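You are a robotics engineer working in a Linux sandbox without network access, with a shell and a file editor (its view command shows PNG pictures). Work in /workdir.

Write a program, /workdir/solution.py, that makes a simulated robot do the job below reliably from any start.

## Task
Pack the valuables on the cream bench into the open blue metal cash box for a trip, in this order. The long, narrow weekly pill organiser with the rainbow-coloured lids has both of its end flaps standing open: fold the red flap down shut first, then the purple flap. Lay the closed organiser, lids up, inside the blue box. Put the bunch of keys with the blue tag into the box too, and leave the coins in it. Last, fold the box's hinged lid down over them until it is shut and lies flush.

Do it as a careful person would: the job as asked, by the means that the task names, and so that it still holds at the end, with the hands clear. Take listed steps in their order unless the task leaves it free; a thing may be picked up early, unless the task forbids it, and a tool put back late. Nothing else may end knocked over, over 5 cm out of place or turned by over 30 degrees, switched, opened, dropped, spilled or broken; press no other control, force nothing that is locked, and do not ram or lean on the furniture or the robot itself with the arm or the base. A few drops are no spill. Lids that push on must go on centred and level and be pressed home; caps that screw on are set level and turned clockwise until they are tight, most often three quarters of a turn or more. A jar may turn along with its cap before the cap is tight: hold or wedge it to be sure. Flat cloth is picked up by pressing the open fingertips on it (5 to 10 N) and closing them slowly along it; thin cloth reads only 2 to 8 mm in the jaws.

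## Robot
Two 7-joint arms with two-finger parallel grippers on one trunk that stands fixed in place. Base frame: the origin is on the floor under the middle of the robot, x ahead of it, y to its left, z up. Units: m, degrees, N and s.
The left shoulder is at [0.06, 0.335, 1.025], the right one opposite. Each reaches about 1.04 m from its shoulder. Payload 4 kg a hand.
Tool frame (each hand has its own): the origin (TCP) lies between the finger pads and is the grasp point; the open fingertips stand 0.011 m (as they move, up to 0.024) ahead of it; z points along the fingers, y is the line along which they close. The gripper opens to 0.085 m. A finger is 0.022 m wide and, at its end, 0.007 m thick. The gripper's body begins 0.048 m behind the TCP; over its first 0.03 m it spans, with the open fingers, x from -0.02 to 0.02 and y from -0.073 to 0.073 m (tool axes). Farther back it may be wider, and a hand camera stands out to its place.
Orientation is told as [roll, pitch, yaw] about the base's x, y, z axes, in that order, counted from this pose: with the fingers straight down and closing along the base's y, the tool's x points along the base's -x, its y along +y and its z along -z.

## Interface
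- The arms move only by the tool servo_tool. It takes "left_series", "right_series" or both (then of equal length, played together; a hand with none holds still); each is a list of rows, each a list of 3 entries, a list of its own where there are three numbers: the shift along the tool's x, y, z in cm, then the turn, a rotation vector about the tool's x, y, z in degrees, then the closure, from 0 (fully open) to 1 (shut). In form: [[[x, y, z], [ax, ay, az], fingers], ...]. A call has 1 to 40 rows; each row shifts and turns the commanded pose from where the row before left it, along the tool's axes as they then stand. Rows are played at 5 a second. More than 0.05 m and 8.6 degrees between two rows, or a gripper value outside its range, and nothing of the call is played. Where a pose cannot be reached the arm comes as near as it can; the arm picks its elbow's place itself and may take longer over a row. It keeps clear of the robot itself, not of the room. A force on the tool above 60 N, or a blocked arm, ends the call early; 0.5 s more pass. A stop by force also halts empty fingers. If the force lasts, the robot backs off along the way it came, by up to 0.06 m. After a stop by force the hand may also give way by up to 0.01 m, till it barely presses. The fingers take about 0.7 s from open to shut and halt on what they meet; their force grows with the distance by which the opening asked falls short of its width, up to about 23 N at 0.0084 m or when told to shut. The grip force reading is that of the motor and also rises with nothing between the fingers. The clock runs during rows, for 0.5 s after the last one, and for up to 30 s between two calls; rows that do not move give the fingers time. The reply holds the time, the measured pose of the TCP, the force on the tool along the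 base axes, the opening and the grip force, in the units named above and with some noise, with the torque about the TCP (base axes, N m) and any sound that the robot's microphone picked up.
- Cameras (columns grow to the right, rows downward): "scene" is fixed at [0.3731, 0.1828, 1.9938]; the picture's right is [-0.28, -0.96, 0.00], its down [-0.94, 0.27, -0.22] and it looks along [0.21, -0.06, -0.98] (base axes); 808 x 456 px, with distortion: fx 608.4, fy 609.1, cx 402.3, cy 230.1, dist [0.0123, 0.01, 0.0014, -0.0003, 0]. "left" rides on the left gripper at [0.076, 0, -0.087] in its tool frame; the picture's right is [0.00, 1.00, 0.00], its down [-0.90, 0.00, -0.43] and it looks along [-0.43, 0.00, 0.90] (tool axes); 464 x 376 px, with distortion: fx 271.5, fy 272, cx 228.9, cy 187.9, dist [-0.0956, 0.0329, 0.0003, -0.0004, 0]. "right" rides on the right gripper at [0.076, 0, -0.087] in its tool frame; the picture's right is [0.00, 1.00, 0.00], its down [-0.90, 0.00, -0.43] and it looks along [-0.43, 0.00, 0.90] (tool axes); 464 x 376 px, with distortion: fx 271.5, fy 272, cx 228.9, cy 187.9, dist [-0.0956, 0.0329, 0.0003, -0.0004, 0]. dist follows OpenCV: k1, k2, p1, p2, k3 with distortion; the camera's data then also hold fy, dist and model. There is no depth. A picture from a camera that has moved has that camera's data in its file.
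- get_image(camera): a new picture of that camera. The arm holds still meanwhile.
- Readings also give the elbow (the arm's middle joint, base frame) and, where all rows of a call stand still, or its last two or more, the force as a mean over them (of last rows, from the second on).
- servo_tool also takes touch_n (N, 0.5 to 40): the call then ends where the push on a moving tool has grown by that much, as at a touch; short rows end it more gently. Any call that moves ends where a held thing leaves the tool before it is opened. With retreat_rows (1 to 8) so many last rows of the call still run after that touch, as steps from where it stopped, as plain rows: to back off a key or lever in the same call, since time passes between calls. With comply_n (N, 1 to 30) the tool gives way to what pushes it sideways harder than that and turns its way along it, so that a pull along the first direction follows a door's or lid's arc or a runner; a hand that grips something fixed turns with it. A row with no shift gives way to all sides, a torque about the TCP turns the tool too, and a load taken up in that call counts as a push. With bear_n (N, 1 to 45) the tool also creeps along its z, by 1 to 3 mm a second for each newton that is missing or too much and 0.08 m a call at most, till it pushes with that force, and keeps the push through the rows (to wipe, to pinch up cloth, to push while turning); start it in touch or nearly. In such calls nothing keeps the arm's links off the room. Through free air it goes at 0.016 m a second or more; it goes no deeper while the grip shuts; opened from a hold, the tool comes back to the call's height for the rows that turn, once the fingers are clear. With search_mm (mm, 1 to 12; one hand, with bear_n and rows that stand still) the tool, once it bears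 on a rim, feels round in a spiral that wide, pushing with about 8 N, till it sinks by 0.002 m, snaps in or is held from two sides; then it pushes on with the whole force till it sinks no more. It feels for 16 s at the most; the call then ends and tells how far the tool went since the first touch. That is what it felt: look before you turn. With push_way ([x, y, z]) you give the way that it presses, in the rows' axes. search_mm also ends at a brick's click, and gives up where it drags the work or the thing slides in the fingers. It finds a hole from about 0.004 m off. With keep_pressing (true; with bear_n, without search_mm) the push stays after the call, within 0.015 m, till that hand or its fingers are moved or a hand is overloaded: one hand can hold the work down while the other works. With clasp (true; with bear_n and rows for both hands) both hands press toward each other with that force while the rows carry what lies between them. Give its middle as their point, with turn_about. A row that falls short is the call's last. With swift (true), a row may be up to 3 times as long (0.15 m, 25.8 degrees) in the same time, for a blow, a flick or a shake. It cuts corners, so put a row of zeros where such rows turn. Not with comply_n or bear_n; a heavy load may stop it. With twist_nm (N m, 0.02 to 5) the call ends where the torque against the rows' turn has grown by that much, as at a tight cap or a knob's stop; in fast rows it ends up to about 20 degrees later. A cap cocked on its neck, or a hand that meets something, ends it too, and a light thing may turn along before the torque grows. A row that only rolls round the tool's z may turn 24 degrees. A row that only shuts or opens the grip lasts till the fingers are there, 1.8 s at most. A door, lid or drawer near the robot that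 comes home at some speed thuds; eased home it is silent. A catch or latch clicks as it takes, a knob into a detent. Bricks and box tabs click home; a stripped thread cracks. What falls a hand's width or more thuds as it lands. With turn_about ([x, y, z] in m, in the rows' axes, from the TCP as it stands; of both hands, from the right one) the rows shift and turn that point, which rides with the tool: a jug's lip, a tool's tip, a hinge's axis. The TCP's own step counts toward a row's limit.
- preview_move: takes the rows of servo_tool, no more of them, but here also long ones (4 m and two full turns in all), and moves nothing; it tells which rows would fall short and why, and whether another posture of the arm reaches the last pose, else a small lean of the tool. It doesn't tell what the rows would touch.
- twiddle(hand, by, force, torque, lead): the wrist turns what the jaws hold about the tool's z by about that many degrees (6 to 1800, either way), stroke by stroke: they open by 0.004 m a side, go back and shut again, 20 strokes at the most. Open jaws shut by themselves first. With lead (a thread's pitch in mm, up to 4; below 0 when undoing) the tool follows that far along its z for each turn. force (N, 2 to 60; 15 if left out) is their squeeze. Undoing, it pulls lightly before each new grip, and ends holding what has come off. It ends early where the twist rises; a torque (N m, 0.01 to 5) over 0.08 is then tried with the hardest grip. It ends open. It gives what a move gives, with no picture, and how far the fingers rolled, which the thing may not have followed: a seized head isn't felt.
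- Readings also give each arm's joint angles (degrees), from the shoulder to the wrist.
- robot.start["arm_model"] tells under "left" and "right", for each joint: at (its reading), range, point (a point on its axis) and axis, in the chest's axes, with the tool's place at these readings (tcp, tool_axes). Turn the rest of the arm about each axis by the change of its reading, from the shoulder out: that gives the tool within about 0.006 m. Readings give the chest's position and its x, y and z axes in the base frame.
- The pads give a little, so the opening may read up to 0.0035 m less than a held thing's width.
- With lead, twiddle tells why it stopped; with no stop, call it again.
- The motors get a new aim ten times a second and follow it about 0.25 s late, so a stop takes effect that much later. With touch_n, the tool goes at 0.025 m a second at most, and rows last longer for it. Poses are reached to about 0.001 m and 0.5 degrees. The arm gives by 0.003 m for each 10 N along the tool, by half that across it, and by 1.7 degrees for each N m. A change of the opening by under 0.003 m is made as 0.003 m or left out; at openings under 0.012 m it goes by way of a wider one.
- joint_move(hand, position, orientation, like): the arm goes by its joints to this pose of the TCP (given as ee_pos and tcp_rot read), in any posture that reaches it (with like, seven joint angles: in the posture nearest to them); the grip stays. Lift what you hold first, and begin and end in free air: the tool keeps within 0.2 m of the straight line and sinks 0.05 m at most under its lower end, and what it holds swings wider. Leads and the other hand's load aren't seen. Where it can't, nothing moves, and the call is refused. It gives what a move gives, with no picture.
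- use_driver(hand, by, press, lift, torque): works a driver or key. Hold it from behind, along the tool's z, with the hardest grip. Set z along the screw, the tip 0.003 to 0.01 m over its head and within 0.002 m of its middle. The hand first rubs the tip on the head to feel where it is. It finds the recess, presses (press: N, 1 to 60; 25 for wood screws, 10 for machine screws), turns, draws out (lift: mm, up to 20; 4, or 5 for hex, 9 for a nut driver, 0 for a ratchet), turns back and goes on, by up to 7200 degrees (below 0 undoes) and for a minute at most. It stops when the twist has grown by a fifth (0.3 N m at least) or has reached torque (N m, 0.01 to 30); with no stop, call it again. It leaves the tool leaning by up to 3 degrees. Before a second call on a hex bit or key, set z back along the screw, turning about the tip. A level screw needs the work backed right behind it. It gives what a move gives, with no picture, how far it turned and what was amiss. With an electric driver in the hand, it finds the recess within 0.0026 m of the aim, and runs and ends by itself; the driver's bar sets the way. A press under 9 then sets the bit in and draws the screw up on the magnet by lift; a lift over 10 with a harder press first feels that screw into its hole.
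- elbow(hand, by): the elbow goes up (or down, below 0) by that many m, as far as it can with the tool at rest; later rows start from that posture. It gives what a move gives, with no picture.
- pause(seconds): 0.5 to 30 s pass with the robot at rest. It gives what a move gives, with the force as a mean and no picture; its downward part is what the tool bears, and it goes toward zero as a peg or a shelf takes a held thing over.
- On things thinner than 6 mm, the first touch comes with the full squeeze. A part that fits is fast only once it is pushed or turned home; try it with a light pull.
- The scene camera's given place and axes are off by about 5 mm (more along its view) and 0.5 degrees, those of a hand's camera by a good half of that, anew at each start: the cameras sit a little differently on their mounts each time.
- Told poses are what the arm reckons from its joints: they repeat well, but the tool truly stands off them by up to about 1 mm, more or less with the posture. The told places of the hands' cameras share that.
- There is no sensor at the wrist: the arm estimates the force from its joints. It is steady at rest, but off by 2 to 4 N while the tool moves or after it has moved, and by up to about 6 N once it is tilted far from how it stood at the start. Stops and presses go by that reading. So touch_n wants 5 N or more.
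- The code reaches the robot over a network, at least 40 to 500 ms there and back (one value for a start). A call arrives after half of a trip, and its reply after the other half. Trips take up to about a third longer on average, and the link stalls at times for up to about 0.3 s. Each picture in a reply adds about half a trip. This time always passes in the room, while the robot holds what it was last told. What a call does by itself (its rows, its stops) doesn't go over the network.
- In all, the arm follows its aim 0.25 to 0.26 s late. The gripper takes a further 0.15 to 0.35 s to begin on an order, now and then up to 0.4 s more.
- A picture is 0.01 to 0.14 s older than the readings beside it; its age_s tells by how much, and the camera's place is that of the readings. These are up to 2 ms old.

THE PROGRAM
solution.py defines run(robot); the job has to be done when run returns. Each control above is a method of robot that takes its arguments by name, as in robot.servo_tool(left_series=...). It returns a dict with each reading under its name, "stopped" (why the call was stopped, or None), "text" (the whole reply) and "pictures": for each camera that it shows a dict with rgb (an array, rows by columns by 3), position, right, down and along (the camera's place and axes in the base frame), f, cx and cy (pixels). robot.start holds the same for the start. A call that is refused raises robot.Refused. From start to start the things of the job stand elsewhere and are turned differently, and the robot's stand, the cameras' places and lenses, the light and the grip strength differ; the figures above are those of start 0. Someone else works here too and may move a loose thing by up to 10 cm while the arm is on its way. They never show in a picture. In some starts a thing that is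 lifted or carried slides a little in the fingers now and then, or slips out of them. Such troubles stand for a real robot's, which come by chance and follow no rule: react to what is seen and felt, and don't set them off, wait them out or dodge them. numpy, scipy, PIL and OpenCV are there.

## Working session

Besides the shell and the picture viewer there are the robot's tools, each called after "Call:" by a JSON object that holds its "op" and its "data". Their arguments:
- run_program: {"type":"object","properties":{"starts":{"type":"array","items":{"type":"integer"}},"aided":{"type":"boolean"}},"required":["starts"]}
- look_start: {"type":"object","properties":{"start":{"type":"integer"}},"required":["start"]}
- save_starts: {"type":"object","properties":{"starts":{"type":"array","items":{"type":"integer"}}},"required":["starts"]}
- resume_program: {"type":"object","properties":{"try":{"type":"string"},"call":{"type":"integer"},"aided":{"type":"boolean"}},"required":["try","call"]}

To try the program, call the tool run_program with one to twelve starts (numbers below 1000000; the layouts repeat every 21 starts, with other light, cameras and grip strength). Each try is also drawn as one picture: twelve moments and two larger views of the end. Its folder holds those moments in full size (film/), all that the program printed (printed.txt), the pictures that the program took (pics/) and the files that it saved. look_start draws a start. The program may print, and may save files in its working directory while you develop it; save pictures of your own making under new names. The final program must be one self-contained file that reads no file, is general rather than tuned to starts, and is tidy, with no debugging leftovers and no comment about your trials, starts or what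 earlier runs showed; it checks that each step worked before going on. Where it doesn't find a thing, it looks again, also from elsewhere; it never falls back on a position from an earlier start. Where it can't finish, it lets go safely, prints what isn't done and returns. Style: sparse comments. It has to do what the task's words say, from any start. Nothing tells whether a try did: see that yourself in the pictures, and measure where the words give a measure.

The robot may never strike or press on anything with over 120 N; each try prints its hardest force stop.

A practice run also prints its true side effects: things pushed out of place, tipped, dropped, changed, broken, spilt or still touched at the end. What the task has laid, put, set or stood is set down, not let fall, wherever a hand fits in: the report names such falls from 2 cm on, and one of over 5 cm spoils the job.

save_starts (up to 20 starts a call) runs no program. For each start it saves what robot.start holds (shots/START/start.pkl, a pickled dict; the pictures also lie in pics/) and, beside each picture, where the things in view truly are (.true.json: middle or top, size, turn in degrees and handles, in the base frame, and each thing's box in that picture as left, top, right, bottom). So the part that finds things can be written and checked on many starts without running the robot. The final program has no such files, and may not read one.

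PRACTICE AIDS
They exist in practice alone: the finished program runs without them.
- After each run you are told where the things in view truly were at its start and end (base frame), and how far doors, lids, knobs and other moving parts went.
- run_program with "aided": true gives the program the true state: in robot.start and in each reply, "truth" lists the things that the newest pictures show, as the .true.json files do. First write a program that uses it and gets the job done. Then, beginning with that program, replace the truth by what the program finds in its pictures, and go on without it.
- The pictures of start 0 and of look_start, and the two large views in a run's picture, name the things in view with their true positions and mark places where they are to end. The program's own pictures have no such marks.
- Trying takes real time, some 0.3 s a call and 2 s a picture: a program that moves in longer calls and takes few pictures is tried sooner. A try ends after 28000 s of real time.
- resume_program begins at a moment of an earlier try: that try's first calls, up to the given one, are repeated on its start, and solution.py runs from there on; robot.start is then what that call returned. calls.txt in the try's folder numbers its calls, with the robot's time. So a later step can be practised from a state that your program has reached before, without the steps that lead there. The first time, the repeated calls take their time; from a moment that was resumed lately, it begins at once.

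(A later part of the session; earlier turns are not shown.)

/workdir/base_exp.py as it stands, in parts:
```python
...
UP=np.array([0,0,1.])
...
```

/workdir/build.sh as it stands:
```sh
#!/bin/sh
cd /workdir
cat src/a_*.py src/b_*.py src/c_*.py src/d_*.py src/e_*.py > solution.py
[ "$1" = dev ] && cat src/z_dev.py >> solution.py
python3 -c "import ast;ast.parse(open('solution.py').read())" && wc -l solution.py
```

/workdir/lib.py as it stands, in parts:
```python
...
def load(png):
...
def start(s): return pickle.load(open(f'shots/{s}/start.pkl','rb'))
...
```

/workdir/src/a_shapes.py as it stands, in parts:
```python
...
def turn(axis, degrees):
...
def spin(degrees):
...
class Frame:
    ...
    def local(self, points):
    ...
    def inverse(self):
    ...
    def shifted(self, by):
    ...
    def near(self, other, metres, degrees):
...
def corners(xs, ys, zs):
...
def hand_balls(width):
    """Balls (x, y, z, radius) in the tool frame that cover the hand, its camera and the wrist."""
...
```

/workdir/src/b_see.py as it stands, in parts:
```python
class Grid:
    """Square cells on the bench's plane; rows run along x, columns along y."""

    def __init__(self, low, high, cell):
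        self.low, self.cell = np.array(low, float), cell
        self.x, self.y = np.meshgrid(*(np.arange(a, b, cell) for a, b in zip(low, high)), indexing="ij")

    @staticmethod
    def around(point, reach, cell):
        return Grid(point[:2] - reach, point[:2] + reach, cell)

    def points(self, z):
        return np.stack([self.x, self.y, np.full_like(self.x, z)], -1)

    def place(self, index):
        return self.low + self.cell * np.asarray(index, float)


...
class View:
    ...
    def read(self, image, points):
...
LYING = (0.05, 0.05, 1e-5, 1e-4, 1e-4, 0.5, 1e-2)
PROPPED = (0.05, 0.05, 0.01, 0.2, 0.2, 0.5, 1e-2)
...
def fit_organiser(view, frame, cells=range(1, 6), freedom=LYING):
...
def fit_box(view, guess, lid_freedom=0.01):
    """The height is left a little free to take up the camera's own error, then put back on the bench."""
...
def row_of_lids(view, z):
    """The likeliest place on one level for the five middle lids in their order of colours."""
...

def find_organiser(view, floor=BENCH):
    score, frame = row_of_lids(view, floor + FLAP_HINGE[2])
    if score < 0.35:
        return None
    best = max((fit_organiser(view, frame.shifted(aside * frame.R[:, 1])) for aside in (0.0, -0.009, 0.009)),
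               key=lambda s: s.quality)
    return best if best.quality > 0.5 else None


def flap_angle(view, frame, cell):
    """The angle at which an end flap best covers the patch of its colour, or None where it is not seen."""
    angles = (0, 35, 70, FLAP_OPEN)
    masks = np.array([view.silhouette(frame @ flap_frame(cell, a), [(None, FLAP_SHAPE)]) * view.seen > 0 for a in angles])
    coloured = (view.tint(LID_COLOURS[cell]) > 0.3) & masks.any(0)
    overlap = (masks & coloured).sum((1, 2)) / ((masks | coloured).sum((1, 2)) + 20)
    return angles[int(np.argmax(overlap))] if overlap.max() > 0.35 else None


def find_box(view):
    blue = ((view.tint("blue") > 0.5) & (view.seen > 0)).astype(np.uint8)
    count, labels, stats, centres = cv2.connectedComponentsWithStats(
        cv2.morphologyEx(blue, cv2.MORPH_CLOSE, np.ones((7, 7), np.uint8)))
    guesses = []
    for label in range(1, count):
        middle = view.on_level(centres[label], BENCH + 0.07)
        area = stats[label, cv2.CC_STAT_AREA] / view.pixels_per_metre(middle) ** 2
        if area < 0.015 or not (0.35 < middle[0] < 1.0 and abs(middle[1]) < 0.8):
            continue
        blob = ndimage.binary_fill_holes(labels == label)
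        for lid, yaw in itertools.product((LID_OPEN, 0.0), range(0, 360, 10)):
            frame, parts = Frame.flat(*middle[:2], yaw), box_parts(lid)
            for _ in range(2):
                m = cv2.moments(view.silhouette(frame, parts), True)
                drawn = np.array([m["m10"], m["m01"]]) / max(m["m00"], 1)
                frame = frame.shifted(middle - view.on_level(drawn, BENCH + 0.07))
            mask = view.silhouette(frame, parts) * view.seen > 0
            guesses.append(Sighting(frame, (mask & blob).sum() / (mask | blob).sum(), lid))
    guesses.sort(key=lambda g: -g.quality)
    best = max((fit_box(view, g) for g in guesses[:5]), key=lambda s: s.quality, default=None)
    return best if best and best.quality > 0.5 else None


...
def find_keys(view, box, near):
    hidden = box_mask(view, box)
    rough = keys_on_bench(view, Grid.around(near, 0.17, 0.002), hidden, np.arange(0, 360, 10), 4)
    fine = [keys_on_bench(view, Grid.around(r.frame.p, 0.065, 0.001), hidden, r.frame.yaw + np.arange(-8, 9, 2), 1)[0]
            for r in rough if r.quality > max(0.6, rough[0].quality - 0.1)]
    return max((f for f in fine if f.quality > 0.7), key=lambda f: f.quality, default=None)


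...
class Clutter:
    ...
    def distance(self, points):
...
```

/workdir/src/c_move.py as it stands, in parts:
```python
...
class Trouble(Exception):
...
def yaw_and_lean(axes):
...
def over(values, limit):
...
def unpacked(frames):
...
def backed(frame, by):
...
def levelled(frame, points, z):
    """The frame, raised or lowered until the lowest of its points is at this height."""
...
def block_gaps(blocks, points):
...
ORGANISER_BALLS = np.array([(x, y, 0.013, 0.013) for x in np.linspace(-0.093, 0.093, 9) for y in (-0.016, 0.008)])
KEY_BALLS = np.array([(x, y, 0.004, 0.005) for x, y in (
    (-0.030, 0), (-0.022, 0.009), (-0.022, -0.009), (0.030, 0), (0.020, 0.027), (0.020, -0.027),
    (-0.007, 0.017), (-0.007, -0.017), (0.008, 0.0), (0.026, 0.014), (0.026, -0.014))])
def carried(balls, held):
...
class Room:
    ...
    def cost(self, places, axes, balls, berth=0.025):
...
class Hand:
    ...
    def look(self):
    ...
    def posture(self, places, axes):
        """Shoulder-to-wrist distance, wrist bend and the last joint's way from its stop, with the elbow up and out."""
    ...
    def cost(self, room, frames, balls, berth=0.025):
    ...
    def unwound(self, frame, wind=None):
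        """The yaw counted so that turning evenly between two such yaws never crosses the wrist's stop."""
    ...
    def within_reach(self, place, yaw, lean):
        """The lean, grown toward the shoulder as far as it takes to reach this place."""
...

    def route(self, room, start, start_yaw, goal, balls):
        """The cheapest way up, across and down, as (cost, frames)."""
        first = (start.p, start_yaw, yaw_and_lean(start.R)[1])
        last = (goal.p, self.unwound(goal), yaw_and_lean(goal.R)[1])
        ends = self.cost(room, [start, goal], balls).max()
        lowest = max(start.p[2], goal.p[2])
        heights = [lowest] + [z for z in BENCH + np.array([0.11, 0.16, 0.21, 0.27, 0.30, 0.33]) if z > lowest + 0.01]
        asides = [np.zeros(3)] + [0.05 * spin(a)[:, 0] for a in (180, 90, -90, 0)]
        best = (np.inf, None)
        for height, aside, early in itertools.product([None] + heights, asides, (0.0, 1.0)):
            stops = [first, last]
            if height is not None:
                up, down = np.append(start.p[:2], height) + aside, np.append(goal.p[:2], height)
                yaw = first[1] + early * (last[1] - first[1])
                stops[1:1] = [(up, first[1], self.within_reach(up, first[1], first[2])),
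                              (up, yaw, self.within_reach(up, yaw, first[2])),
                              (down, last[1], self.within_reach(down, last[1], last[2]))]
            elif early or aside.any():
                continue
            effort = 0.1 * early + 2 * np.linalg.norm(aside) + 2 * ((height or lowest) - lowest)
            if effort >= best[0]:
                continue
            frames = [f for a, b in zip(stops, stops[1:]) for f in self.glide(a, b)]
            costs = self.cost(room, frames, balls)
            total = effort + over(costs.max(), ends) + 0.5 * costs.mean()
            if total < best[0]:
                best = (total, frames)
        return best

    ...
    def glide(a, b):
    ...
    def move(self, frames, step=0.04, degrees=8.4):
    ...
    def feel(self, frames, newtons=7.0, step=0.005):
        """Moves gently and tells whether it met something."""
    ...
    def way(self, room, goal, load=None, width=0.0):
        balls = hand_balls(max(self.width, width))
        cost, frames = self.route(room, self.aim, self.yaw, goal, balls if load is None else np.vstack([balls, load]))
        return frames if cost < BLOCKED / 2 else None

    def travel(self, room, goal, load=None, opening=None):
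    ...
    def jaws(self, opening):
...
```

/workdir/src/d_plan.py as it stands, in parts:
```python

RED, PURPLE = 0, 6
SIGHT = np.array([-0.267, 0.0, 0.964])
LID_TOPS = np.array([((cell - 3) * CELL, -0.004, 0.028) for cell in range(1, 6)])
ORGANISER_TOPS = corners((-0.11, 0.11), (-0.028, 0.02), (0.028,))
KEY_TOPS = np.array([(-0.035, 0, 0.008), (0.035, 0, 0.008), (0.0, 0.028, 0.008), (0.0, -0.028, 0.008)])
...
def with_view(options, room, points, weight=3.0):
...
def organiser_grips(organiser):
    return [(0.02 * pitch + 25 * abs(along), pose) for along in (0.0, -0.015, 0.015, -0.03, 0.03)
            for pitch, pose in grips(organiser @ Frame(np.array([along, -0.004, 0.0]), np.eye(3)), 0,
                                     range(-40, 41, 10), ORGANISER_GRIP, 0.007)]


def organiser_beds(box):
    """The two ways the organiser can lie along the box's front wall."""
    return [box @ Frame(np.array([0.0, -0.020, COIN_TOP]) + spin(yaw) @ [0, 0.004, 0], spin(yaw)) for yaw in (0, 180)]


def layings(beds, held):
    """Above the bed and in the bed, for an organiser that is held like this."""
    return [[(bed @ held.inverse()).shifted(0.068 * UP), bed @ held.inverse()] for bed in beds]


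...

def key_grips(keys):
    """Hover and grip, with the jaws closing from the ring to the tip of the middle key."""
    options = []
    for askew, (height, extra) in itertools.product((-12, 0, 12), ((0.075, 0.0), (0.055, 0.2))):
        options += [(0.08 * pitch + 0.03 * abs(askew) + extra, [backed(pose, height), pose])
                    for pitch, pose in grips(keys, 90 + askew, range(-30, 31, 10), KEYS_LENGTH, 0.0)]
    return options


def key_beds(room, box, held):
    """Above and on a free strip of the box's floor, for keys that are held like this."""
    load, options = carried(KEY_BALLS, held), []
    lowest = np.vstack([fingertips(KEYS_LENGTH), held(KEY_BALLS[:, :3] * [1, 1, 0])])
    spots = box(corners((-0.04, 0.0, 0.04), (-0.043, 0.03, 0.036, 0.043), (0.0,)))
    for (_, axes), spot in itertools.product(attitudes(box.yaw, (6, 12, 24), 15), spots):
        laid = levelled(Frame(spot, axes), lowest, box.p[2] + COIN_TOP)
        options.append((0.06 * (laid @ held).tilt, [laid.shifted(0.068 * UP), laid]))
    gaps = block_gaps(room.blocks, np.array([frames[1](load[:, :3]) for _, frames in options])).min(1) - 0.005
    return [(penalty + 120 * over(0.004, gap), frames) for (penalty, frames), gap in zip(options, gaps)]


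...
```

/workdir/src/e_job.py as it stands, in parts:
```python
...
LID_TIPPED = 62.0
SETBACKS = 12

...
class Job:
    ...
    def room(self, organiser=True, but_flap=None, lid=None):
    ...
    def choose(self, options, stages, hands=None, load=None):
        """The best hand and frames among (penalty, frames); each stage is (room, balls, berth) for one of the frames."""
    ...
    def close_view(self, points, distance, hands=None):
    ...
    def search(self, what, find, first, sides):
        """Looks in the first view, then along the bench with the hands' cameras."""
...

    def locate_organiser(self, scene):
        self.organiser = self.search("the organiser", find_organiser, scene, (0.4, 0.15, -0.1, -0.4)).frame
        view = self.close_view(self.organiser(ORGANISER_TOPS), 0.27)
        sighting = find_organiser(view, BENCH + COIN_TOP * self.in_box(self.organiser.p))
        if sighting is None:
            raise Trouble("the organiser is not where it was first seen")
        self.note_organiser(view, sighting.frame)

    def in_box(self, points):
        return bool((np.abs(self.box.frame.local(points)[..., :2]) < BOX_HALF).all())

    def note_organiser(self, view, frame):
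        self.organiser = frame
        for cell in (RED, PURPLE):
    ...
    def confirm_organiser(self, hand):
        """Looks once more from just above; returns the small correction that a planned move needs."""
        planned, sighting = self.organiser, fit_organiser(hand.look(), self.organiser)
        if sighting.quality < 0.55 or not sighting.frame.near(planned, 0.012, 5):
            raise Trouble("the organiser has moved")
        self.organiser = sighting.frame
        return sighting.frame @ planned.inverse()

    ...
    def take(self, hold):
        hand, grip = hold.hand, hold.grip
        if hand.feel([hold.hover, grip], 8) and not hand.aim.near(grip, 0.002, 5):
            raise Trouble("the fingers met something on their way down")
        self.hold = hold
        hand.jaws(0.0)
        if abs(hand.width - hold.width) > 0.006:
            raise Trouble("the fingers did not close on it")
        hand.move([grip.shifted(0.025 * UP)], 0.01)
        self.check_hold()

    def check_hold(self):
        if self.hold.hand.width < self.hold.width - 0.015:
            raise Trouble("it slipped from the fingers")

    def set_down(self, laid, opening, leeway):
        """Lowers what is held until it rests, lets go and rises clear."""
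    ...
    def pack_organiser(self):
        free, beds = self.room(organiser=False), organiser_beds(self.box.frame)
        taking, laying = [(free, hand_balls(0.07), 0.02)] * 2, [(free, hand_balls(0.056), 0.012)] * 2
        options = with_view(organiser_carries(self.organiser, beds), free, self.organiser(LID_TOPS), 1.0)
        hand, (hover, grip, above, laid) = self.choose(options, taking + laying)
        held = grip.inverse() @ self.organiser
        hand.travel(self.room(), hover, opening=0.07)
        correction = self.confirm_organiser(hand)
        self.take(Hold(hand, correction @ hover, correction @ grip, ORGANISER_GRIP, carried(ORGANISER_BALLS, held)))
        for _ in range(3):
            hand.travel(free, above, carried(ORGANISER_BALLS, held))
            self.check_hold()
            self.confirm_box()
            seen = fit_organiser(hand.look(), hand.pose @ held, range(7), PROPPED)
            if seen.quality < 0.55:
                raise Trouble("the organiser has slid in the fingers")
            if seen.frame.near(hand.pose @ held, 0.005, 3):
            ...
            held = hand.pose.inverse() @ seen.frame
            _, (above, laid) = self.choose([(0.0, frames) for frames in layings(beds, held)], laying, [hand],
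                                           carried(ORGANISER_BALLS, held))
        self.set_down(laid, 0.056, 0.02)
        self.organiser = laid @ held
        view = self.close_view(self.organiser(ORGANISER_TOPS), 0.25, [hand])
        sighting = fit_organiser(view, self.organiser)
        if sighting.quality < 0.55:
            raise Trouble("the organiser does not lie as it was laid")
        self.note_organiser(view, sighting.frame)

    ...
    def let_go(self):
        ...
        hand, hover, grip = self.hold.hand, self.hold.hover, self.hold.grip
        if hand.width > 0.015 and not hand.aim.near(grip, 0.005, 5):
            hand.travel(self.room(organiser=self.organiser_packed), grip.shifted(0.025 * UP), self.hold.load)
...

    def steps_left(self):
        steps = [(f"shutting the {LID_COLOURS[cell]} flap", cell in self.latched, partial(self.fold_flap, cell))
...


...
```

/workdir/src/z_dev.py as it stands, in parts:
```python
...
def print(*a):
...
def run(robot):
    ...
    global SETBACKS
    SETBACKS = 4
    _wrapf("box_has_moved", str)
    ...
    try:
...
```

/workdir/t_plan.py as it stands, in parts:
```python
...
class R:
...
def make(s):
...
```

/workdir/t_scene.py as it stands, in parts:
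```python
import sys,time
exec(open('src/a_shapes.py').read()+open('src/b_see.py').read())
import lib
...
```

Call:
{"op": "resume_program", "data": {"try": "016_start3", "call": 41, "aided": true}}

```text
start 3: the program ran to its end; ended at 468 s after 232 calls; force stops 0; side effects: none; picture: runs/018_start3/film.png
truly, at the start (base frame, m): monday lid of the pill box middle [0.81, 0.467, 0.858], turned to 110.0 degrees (shut 0.0, open 110.0); sunday lid of the pill box middle [0.67, 0.357, 0.858], turned to 110.0 degrees (shut 0.0, open 110.0); weekly pill box middle [0.723, 0.433, 0.821], turned -142.0 degrees; cash box top [0.717, -0.05, 0.814], turned -89.0 degrees; bunch of keys middle [0.714, -0.382, 0.813], turned -84.0 degrees; cash box lid middle [0.847, -0.047, 0.944], turned to 105.0 degrees (shut 0.0, open 105.0)
truly, at the end (base frame, m): monday lid of the pill box middle [0.777, 0.382, 0.834], turned to -0.0 degrees (shut 0.0, open 110.0); sunday lid of the pill box middle [0.601, 0.351, 0.834], turned to -0.0 degrees (shut 0.0, open 110.0); weekly pill box middle [0.69, 0.363, 0.821], turned -170.0 degrees; cash box top [0.717, -0.05, 0.814], turned -89.0 degrees; bunch of keys middle [0.714, -0.382, 0.813], turned -84.0 degrees; cash box lid middle [0.847, -0.047, 0.944], turned to 105.0 degrees (shut 0.0, open 105.0); friday lid of the pill box middle [0.66, 0.361, 0.834], turned to -0.0 degrees (shut 0.0, open 110.0); thursday lid of the pill box middle [0.689, 0.367, 0.834], turned to -0.0 degrees (shut 0.0, open 110.0); saturday lid of the pill box middle [0.631, 0.356, 0.834], turned to -0.0 degrees (shut 0.0, open 110.0); wednesday lid of the pill box middle [0.718, 0.372, 0.834], turned to -0.0 degrees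 (shut 0.0, open 110.0); tuesday lid of the pill box middle [0.748, 0.377, 0.834], turned to -0.0 degrees (shut 0.0, open 110.0); guava middle [0.875, 0.33, 0.845], turned -90.0 degrees; plastic cup middle [0.875, 0.45, 0.858], turned -90.0 degrees; orange half middle [0.88, 0.205, 0.827], turned -90.0 degrees; cool water lever middle [0.952, 0.37, 1.031], turned to 0.0 degrees (shut 0.0, open 35.0); milk jug middle [0.875, 0.58, 0.865], turned -90.0 degrees
truly, parts that move: monday lid of the pill box turns from 0 (shut) to 110 (open) degrees: 110 at the start, -0 to 110 on the way, -0 at the end; sunday lid of the pill box turns from 0 (shut) to 110 (open) degrees: 110 at the start, -0 to 110 on the way, -0 at the end; cash box lid turns from 0 (shut) to 105 (open) degrees: 105 at the start, 105 to 105 on the way, 105 at the end; saturday lid of the pill box turns from 0 (shut) to 110 (open) degrees: -0 at the start, -0 to -0 on the way, -0 at the end; friday lid of the pill box turns from 0 (shut) to 110 (open) degrees: -0 at the start, -0 to -0 on the way, -0 at the end; thursday lid of the pill box turns from 0 (shut) to 110 (open) degrees: -0 at the start, -0 to -0 on the way, -0 at the end; wednesday lid of the pill box turns from 0 (shut) to 110 (open) degrees: -0 at the start, -0 to -0 on the way, -0 at the end; tuesday lid of the pill box turns from 0 (shut) to 110 (open) degrees: -0 at the start, -0 to -0 on the way, -0 at the end
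## h0.007 lean20 t100: [102 w48.0 t0] [107 w48.0 t0] [112 w47.6 t4]
## h0.001 lean20 t125: [127 w47.6 t0] [132 w48.0 t0] [137 w48.0 t0]
## h0.007 lean0 t150: [152 w47.6 t0] [157 w48.0 t0] [162 w48.0 t0]
 l e [-0.5 46.2 -0.4] F [-0.8, -1.2, 0.3] w 0.0072 1.9 stopped in row 6 (left hand): the held thing left the tool; the commanded pose is now the  
## h0.001 lean0 t174: [176 w47.6 t0] [179 w7.2 t0] OUT stopped in row 6 (
## h0.007 lean20 t191: [193 w48.0 t0] [198 w48.0 t0] [202 w47.6 t3]
## h0.001 lean20 t216: [218 w47.6 t0] [223 w47.2 t9] [227 w47.2 t10]
## h0.007 lean0 t240: [242 w48.0 t0] [248 w48.0 t0] [252 w48.0 t0]
 l e [-0.1 33.5  0.5] F [-0.6, -0.4, 0.8] w 0.036 1.3 stopped in row 5 (left hand): the held thing left the tool; the commanded pose is now the  
## h0.001 lean0 t267: [269 w47.6 t0] [271 w36.0 t0] OUT stopped in row 5 (
## h0.007 lean20 t282: [284 w48.0 t0] [289 w48.0 t0] [294 w48.0 t0]
## h0.001 lean20 t307: [309 w47.6 t0] [314 w47.6 t7] [319 w47.2 t13]
## h0.007 lean0 t332: [334 w47.6 t0] [339 w47.6 t3] [344 w47.6 t3]
## h0.001 lean0 t358: [360 w47.6 t0] [365 w47.6 t0] [370 w47.2 t9]
 l e [-0.3 27.6  0.9] F [-1.5, -1.2, 1.1] w 0.028 2.1 stopped in row 4 (left hand): the held thing left the tool; the commanded pose is now the  
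## h0.007 lean20 t383: [385 w48.0 t0] [387 w28.0 t0] OUT stopped in row 4 (
## h0.001 lean20 t399: [401 w47.6 t0] [406 w47.6 t0] [411 w48.0 t1]
## h0.007 lean0 t424: [426 w47.6 t0] [431 w48.0 t0] [436 w48.0 t0]
## h0.001 lean0 t450: [452 w47.6 t0] [457 w47.6 t0] [462 w47.6 t2]
```

```bash
cd /workdir
python3 - <<'EOF'
def sub(p,old,new):
    s=open(p).read(); assert s.count(old)==1,(p,old,s.count(old)); open(p,'w').write(s.replace(old,new))
def between(p,a,b,new):
    s=open(p).read(); i=s.index(a); j=s.index(b,i); open(p,'w').write(s[:i]+new+s[j:])
p='src/c_move.py'
between(p,'    def route(self','    @staticmethod\n    def glide','''    def route(self, room, goal, balls, laden):
        """The cheapest way up, across and down, as (cost, frames); a load stays low and away from the bench's edge."""
        start, (first_yaw, last_yaw) = self.aim, (self.yaw, self.unwound(goal))
        first, last = (start.p, first_yaw, yaw_and_lean(start.R)[1]), (goal.p, last_yaw, yaw_and_lean(goal.R)[1])

        def stop(place, z, turned):
            place, yaw = np.append(place[:2], z), first_yaw + turned * (last_yaw - first_yaw)
            return place, yaw, self.within_reach(place, yaw, first[2] + turned * (last[2] - first[2]))

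        lowest = max(start.p[2], goal.p[2])
        heights = [lowest] + [z for z in BENCH + np.array([0.11, 0.16, 0.21, 0.27, 0.30, 0.33]) if z > lowest + 0.01]
        asides = [np.zeros(3)] + [0.05 * spin(a)[:, 0] for a in (180, 90, -90, 0)]
        ways = [(0.0, [])]
        for z, aside, turned in itertools.product(heights, asides, (0, 1)):
            effort = 2 * np.linalg.norm(aside) + 2 * (z - lowest)
            ways.append((effort + 0.1 * turned, [(start.p + aside, z, 0), (start.p + aside, z, turned), (goal.p, z, 1)]))
            for share in (0.25, 0.45, 0.65) if laden and not aside[1] else ():
                place = start.p + share * (goal.p - start.p) + aside
                ways.append((effort, [(place, start.p[2], turned), (place, z, turned), (goal.p, z, 1)]))
        ends, best = self.cost(room, [start, goal], balls).max(), (np.inf, None)
        for effort, middle in sorted(ways, key=lambda way: way[0]):
            if effort < best[0]:
                stops = [first] + [stop(*entry) for entry in middle] + [last]
                frames = [f for a, b in zip(stops, stops[1:]) for f in self.glide(a, b)]
                costs, places = self.cost(room, frames, balls), unpacked(frames)[0]
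                if laden:
                    effort += 4 * (places[:, 2] - start.p[2]).clip(0).mean() + 15 * over(room.clutter.line - 0.22, places[:, 0].min())
                best = min(best, (effort + over(costs.max(), ends) + 0.5 * costs.mean(), frames), key=lambda way: way[0])
        return best

''')
sub(p,'''        cost, frames = self.route(room, self.aim, self.yaw, goal, balls if load is None else np.vstack([balls, load]))
''','''        cost, frames = self.route(room, goal, balls if load is None else np.vstack([balls, load]), load is not None)
''')
p='src/b_see.py'
between(p,'def find_organiser','def flap_angle','''def best_of(sightings, least):
    return max((s for s in sightings if s is not None and s.quality > least), key=lambda s: s.quality, default=None)


def find_organiser(view, floor=BENCH):
    score, frame = row_of_lids(view, floor + FLAP_HINGE[2])
    asides = (0.0, -0.009, 0.009) if score > 0.35 else ()
    return best_of((fit_organiser(view, frame.shifted(aside * frame.R[:, 1])) for aside in asides), 0.5)


def find_propped_organiser(view):
    """Finds the organiser where it leans on the box or lies across it."""
    guesses = [row_of_lids(view, BENCH + height + FLAP_HINGE[2])[1] for height in (0.025, 0.05)]
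    tilted = [guess @ Frame(np.zeros(3), turn((0, 1, 0), pitch)) for guess in guesses if guess for pitch in (-18, 0, 18)]
    rough = [fit_organiser(view, frame, freedom=PROPPED).frame for frame in tilted]
    return best_of((fit_organiser(view, frame, freedom=PROPPED) for frame in rough), 0.6)


''')
sub(p,'''    best = max((fit_box(view, g) for g in guesses[:5]), key=lambda s: s.quality, default=None)
    return best if best and best.quality > 0.5 else None
''','''    return best_of((fit_box(view, guess) for guess in guesses[:5]), 0.5)
''')
sub(p,'''    return max((f for f in fine if f.quality > 0.7), key=lambda f: f.quality, default=None)
''','''    return best_of(fine, 0.66)
''')
p='src/d_plan.py'
sub(p,'ORGANISER_GRIP, 0.007)]','ORGANISER_GRIP, 0.002)]')
sub(p,'KEYS_LENGTH, 0.0)]','KEYS_LENGTH, -0.0025)]')
between(p,'def layings','def key_grips','''def laying(bed, held, axes):
    """Above the bed and in the bed, for a hand with these axes that holds the organiser like this."""
    middle = np.array([0.0, -0.004, 0.012])
    lowest = held(corners((-0.105, 0.105), (-0.02, 0.02), (0.0,)))
    laid = levelled(Frame(bed(middle) - axes @ held(middle), axes), lowest, bed.p[2])
    return [laid.shifted(RISE * UP), laid]


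def organiser_carries(organiser, beds):
    """Hover, grip, above the bed and in the bed."""
    return [(penalty, [backed(grip, 0.08), grip] + laying(bed, grip.inverse() @ organiser, bed.R @ organiser.R.T @ grip.R))
            for penalty, grip in organiser_grips(organiser) for bed in beds]


def corrected_layings(bed, held, axes):
    """Ways to lay an organiser that has turned in the fingers, with more or less of that turn made good."""
    twist = Rotation.from_matrix(axes.T @ bed.R @ held.R.T).as_rotvec()
    return [(2 * (1 - share) * np.linalg.norm(twist), laying(bed, held, axes @ Rotation.from_rotvec(share * twist).as_matrix()))
            for share in (0.0, 0.33, 0.67, 1.0)]


''')
sub(p,'laid.shifted(0.068 * UP), laid]))','laid.shifted(RISE * UP), laid]))')
sub(p,'RED, PURPLE = 0, 6\n','RED, PURPLE = 0, 6\nRISE = 0.068\n')
p='src/e_job.py'
sub(p,'laid.shifted(0.068 * UP)','laid.shifted(RISE * UP)')
between(p,'    def locate_organiser','    def in_box','''    def locate_organiser(self, scene):
        self.organiser = self.search("the organiser", find_organiser, scene, (0.4, 0.15, -0.1, -0.4)).frame
        view = self.close_view(self.organiser(ORGANISER_TOPS), 0.28)
        sighting = find_organiser(view, BENCH + COIN_TOP * self.in_box(self.organiser.p))
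        if (sighting is None or sighting.quality < 0.88) and self.in_box(self.organiser.p, 0.12):
            propped = find_propped_organiser(view)
            if propped and propped.frame.p[2] > BENCH + 0.015 and (sighting is None or propped.quality > sighting.quality + 0.08):
                sighting = propped
        if sighting is None:
            raise Trouble("the organiser is not where it was first seen")
        self.note_organiser(view, sighting.frame)

''')
sub(p,'''    def in_box(self, points):
        return bool((np.abs(self.box.frame.local(points)[..., :2]) < BOX_HALF).all())''','''    def in_box(self, points, margin=0.0):
        return bool((np.abs(self.box.frame.local(points)[..., :2]) < BOX_HALF + margin).all())''')
sub(p,'''        planned, sighting = self.organiser, fit_organiser(hand.look(), self.organiser)
        if sighting.quality < 0.55 or not sighting.frame.near(planned, 0.012, 5):''','''        planned, propped = self.organiser, self.organiser.p[2] > BENCH + 0.015
        sighting = fit_organiser(hand.look(), planned, freedom=PROPPED if propped else LYING)
        if sighting.quality < 0.55 or not sighting.frame.near(planned, 0.012, 10 if propped else 5):''')
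sub(p,'''        taking, laying = [(free, hand_balls(0.07), 0.02)] * 2, [(free, hand_balls(0.056), 0.012)] * 2''','''        taking, leaving = [(free, hand_balls(0.07), 0.02)] * 2, [(free, hand_balls(0.056), 0.012)] * 2''')
sub(p,'taking + laying)\n        held = grip.inverse() @ self.organiser\n','taking + leaving)\n        held = grip.inverse() @ self.organiser\n        bed = laid @ held\n')
sub(p,'''            _, (above, laid) = self.choose([(0.0, frames) for frames in layings(beds, held)], laying, [hand],
                                           carried(ORGANISER_BALLS, held))
        self.set_down(laid, 0.056, 0.02)
        self.organiser = laid @ held
        view = self.close_view(self.organiser(ORGANISER_TOPS), 0.25, [hand])
        sighting = fit_organiser(view, self.organiser)
        if sighting.quality < 0.55:
''','''            _, (above, laid) = self.choose(corrected_layings(bed, held, laid.R), leaving, [hand], carried(ORGANISER_BALLS, held))
        self.set_down(laid, 0.056, 0.02)
        self.organiser = bed
        view = self.close_view(bed(ORGANISER_TOPS), 0.25, [hand])
        sighting = fit_organiser(view, bed)
        if sighting.quality < 0.7:
''')
between(p,'        if hand.width > 0.015 and not hand.aim.near','    def steps_left','''        hand.jaws(0.0)
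        if hand.width > 0.02 and not hand.aim.near(grip, 0.01, 5):
            hand.travel(self.room(organiser=self.organiser_packed), grip.shifted(0.025 * UP), self.hold.load)
            hand.feel([grip.shifted(-0.012 * UP)], 5, 0.004)
        opening, self.hold = min(self.hold.width + 0.022, OPEN), None
        if hand.aim.near(grip, 0.03, 5):
            hand.jaws(opening)
            hand.move([hover], 0.015)

''')
sub(p,'SETBACKS = 12','SETBACKS = 16')
sub('src/z_dev.py','SETBACKS = 4','SETBACKS = 6')
EOF
./build.sh dev
cat > t_p3.py <<'EOF'
exec(open('t_p1.py').read().split('for s in range')[0])
for s in range(21):
    j=make(s); line='%2d'%s; j.standing=set()
    free=j.room(organiser=False)
    o=with_view(organiser_carries(j.organiser, organiser_beds(j.box.frame)), free, j.organiser(LID_TOPS), 1.0)
    c,t,f=best(j,o,[(free, hand_balls(.07), 0.02)] * 2 + [(free, hand_balls(0.056), 0.012)] * 2)
    def show(h,f0,goal,load,room,w):
        h.aim=h.pose=f0.shifted(0.025*UP); h.width=w; h.joints=[0]*6+[h.outward*(180-h.posture(h.aim.p[None],h.aim.R[None])[2][0])]
        t0=time.time(); balls=np.vstack([hand_balls(w),load]); c,fr=h.route(room,goal,balls,True)
        z=np.array([x.p[2] for x in fr])-h.aim.p[2]
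        g=min((block_gaps(room.blocks,x(balls[:,:3]))-balls[:,3]).min() for x in fr); k=min((j.clutter.distance(x(load[:,:3]))-load[:,3]).min() for x in fr)
        return ' c%.1f n%d low%d top%.2f g%.0f k%.0f xmin%.2f %.1fs'%(c,len(fr),(z<0.01).sum(),z.max()+0.025,g*1000,k*1000,min(x.p[0] for x in fr)-j.clutter.line+0.275,time.time()-t0)
    h=j.hands[t[0]=='r']; line+=' |O '+t+show(h,f[1],f[2],carried(ORGANISER_BALLS,f[1].inverse()@j.organiser),free,0.048)
    j.organiser=organiser_beds(j.box.frame)[0]; room=j.room()
    o=with_view(key_grips(j.keys), room, j.keys(KEY_TOPS), 1.0)
    c,t,f=best(j,o,[(room, hand_balls(.085), 0.012)] * 2); held=f[1].inverse()@j.keys; h=j.hands[t[0]=='r']
    c,t,f2=best(j,key_beds(room,j.box.frame,held),[(room, hand_balls(0.085), 0.012)] * 2,[h])
    line+=' |K '+t+show(h,f[1],f2[0],carried(KEY_BALLS,held),room,0.07)
    print(line)
EOF
python3 t_p3.py
```

```text
1461 solution.py
 0 |O l 102.7 L40 g-0 c0.2 n30 low13 top0.07 g21 k62 xmin0.06 0.3s |K r 0.5 L 6 g10 c0.3 n17 low5 top0.08 g22 k130 xmin0.07 0.3s
 1 |O l 1.6 L10 g 3 c0.1 n30 low15 top0.07 g16 k68 xmin0.10 0.2s |K r 0.5 L 6 g10 c0.5 n19 low6 top0.08 g23 k145 xmin0.04 0.6s
 2 |O l 1.3 L 0 g 2 c1.1 n38 low10 top0.28 g26 k17 xmin0.13 0.8s |K r 0.5 L 6 g10 c0.1 n36 low23 top0.10 g23 k95 xmin0.08 0.1s
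 3 |O l 1.7 L20 g 3 c0.4 n57 low1 top0.08 g27 k42 xmin0.12 0.8s |K r 1.0 L12 g10 c0.4 n30 low1 top0.08 g19 k70 xmin0.13 0.5s
 4 |O l 1.3 L 0 g 2 c0.1 n31 low15 top0.09 g32 k67 xmin0.10 0.2s |K r 0.1 L12 g12 c0.1 n37 low24 top0.08 g16 k45 xmin0.06 0.2s
 5 |O l 1.4 L10 g 3 c0.1 n37 low23 top0.08 g26 k82 xmin0.09 0.1s |K r 0.5 L 6 g 9 c0.3 n22 low1 top0.08 g18 k100 xmin0.09 0.5s
 6 |O l 1.3 L 0 g 2 c0.8 n47 low20 top0.25 g27 k22 xmin0.10 1.4s |K r 0.7 L12 g13 c0.2 n27 low10 top0.10 g25 k70 xmin0.16 0.3s
 7 |O l 1.4 L 0 g 2 c0.2 n23 low6 top0.07 g18 k80 xmin0.12 0.3s |K r 0.5 L 6 g10 c0.3 n30 low5 top0.10 g23 k60 xmin0.09 0.6s
 8 |O l 1.4 L10 g 3 c0.4 n35 low1 top0.08 g15 k17 xmin0.14 0.8s |K r 0.5 L 6 g10 c0.2 n19 low5 top0.08 g21 k40 xmin0.08 0.3s
 9 |O l 1.5 L 0 g 2 c0.8 n48 low19 top0.25 g29 k7 xmin0.08 0.8s |K r 0.7 L 6 g 9 c0.2 n53 low10 top0.08 g23 k125 xmin0.07 0.3s
10 |O l 1.4 L10 g 3 c0.2 n23 low6 top0.08 g32 k77 xmin0.13 0.4s |K r 0.5 L 6 g10 c0.3 n40 low1 top0.08 g23 k55 xmin0.05 0.6s
11 |O l 1.3 L 0 g 2 c1.2 n38 low1 top0.25 g28 k87 xmin0.05 1.2s |K r 0.9 L 0 g 6 c0.1 n31 low17 top0.08 g20 k80 xmin0.09 0.1s
12 |O l 1.8 L10 g 3 c0.3 n17 low1 top0.08 g18 k12 xmin0.13 0.3s |K r 0.5 L 6 g10 c0.2 n22 low8 top0.10 g23 k65 xmin0.15 0.2s
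13 |O l 1.3 L 0 g 2 c0.3 n16 low1 top0.07 g21 k97 xmin0.09 0.3s |K r 0.5 L 6 g10 c0.3 n48 low29 top0.15 g23 k105 xmin0.13 0.3s
14 |O l 1.4 L10 g 3 c0.3 n18 low1 top0.08 g31 k37 xmin0.07 0.3s |K r 0.5 L 6 g10 c0.3 n34 low22 top0.08 g21 k95 xmin0.13 0.4s
15 |O l 1.3 L 0 g 2 c1.0 n38 low10 top0.28 g30 k62 xmin0.07 1.1s |K r 0.5 L 6 g 8 c0.1 n23 low12 top0.08 g18 k115 xmin0.06 0.1s
16 |O l 1.3 L 0 g 2 c1.0 n37 low9 top0.28 g28 k62 xmin0.09 0.7s |K r 0.5 L 6 g 9 c0.2 n45 low9 top0.08 g17 k35 xmin0.07 0.3s
17 |O l 1.3 L 0 g 2 c0.2 n47 low33 top0.07 g21 k12 xmin0.10 0.2s |K r 0.5 L 6 g10 c0.3 n16 low5 top0.08 g21 k45 xmin0.08 0.3s
18 |O l 1.3 L 0 g 2 c0.1 n19 low8 top0.07 g21 k52 xmin0.12 0.2s |K r 0.5 L 6 g10 c0.7 n19 low1 top0.15 g15 k105 xmin0.09 0.9s
19 |O l 1.4 L10 g 3 c0.1 n52 low37 top0.07 g21 k73 xmin0.09 0.1s |K r 0.5 L 6 g 9 c1.0 n30 low5 top0.26 g23 k25 xmin0.13 0.6s
20 |O l 1.4 L10 g 3 c1.4 n68 low1 top0.24 g16 k57 xmin0.10 1.0s |K r 0.5 L 6 g10 c0.2 n25 low14 top0.08 g22 k104 xmin0.11 0.2s
```

```bash
cd /workdir; sed -i 's/ORGANISER_GRIP, 0.002)\]/ORGANISER_GRIP, 0.004)]/; s/np.array(\[0.0, -0.020, COIN_TOP\])/np.array([0.0, -0.018, COIN_TOP])/; s/(-0.043, 0.03, 0.036, 0.043), (0.0,)/(-0.044, 0.032, 0.038, 0.044), (0.0,)/' src/d_plan.py; python3 t_p3.py | cut -c1-150
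```

```text
 0 |O l 2.4 L40 g 2 c0.1 n30 low13 top0.07 g21 k62 xmin0.06 0.2s |K r 0.6 L 6 g 9 c0.2 n17 low5 top0.08 g22 k130 xmin0.07 0.2s
 1 |O l 1.0 L10 g 6 c0.1 n30 low15 top0.07 g16 k68 xmin0.10 0.1s |K r 0.6 L 6 g 9 c0.5 n19 low6 top0.08 g23 k145 xmin0.04 0.8s
 2 |O l 0.8 L 0 g 5 c1.1 n38 low10 top0.27 g26 k17 xmin0.13 1.2s |K r 0.6 L 6 g 8 c0.1 n33 low22 top0.08 g17 k95 xmin0.12 0.1s
 3 |O l 1.2 L20 g 5 c0.3 n57 low1 top0.07 g17 k37 xmin0.12 0.5s |K r 1.1 L12 g10 c0.2 n30 low1 top0.08 g19 k70 xmin0.13 0.6s
 4 |O l 0.8 L 0 g 5 c0.1 n30 low15 top0.08 g32 k67 xmin0.10 0.3s |K r 0.3 L 6 g13 c0.1 n35 low22 top0.08 g16 k45 xmin0.06 0.2s
 5 |O l 0.8 L10 g 6 c0.3 n40 low23 top0.13 g27 k77 xmin0.09 0.2s |K r 0.6 L 6 g 8 c0.3 n22 low1 top0.08 g17 k100 xmin0.09 0.3s
 6 |O l 0.8 L 0 g 5 c0.9 n34 low7 top0.24 g26 k77 xmin0.10 0.7s |K r 0.8 L12 g12 c0.2 n25 low10 top0.08 g22 k70 xmin0.16 0.2s
 7 |O l 0.8 L 0 g 5 c0.2 n23 low6 top0.07 g18 k82 xmin0.12 0.2s |K r 0.6 L 6 g 8 c0.2 n30 low5 top0.08 g17 k60 xmin0.09 0.2s
 8 |O l 0.9 L 0 g 5 c0.4 n30 low1 top0.08 g26 k17 xmin0.14 0.5s |K r 0.7 L 6 g 8 c0.2 n21 low5 top0.08 g17 k40 xmin0.07 0.3s
 9 |O l 1.0 L 0 g 5 c0.8 n48 low19 top0.24 g27 k7 xmin0.09 1.5s |K r 0.9 L 6 g 9 c0.2 n53 low10 top0.08 g22 k125 xmin0.07 0.5s
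10 |O l 0.8 L10 g 6 c0.5 n40 low6 top0.13 g25 k22 xmin0.13 0.8s |K r 0.6 L 6 g 9 c0.3 n40 low1 top0.08 g22 k55 xmin0.05 0.5s
11 |O l 0.8 L 0 g 5 c1.2 n38 low1 top0.24 g26 k87 xmin0.05 0.9s |K r 1.0 L 6 g 7 c0.1 n32 low18 top0.08 g19 k80 xmin0.09 0.1s
12 |O l 1.3 L10 g 6 c0.3 n17 low1 top0.07 g15 k12 xmin0.13 0.3s |K r 0.6 L 6 g 9 c0.2 n21 low8 top0.08 g22 k60 xmin0.15 0.2s
13 |O l 0.8 L 0 g 5 c0.3 n16 low1 top0.07 g21 k97 xmin0.09 0.4s |K r 0.6 L 6 g 9 c0.2 n41 low29 top0.10 g21 k110 xmin0.13 0.3s
14 |O l 0.8 L10 g 6 c0.6 n49 low1 top0.07 g21 k37 xmin0.07 1.0s |K r 0.6 L 6 g 8 c0.3 n29 low1 top0.08 g17 k105 xmin0.10 0.5s
15 |O l 0.8 L 0 g 5 c1.0 n38 low10 top0.27 g31 k57 xmin0.07 1.0s |K r 0.7 L 6 g 7 c0.1 n23 low12 top0.08 g17 k115 xmin0.06 0.1s
16 |O l 0.8 L 0 g 5 c1.3 n37 low9 top0.27 g28 k62 xmin0.09 0.7s |K r 0.6 L 6 g 8 c0.2 n45 low9 top0.08 g17 k35 xmin0.07 0.3s
17 |O l 0.8 L 0 g 5 c0.2 n47 low33 top0.07 g21 k17 xmin0.10 0.3s |K r 0.7 L 6 g 8 c0.3 n16 low5 top0.08 g17 k45 xmin0.08 0.3s
18 |O l 0.8 L 0 g 5 c0.2 n19 low8 top0.07 g21 k52 xmin0.12 0.2s |K r 0.6 L 6 g 9 c0.7 n20 low1 top0.15 g13 k105 xmin0.07 0.6s
19 |O l 0.8 L10 g 6 c0.1 n29 low14 top0.07 g21 k73 xmin0.09 0.1s |K r 0.7 L 6 g 9 c1.0 n30 low5 top0.26 g23 k25 xmin0.13 0.8s
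20 |O l 0.8 L10 g 6 c1.3 n68 low1 top0.24 g14 k57 xmin0.10 1.0s |K r 0.6 L 6 g 8 c0.1 n25 low14 top0.08 g17 k104 xmin0.11 0.1s
```

```bash
cd /workdir; ./build.sh dev
```

```text
1461 solution.py
```

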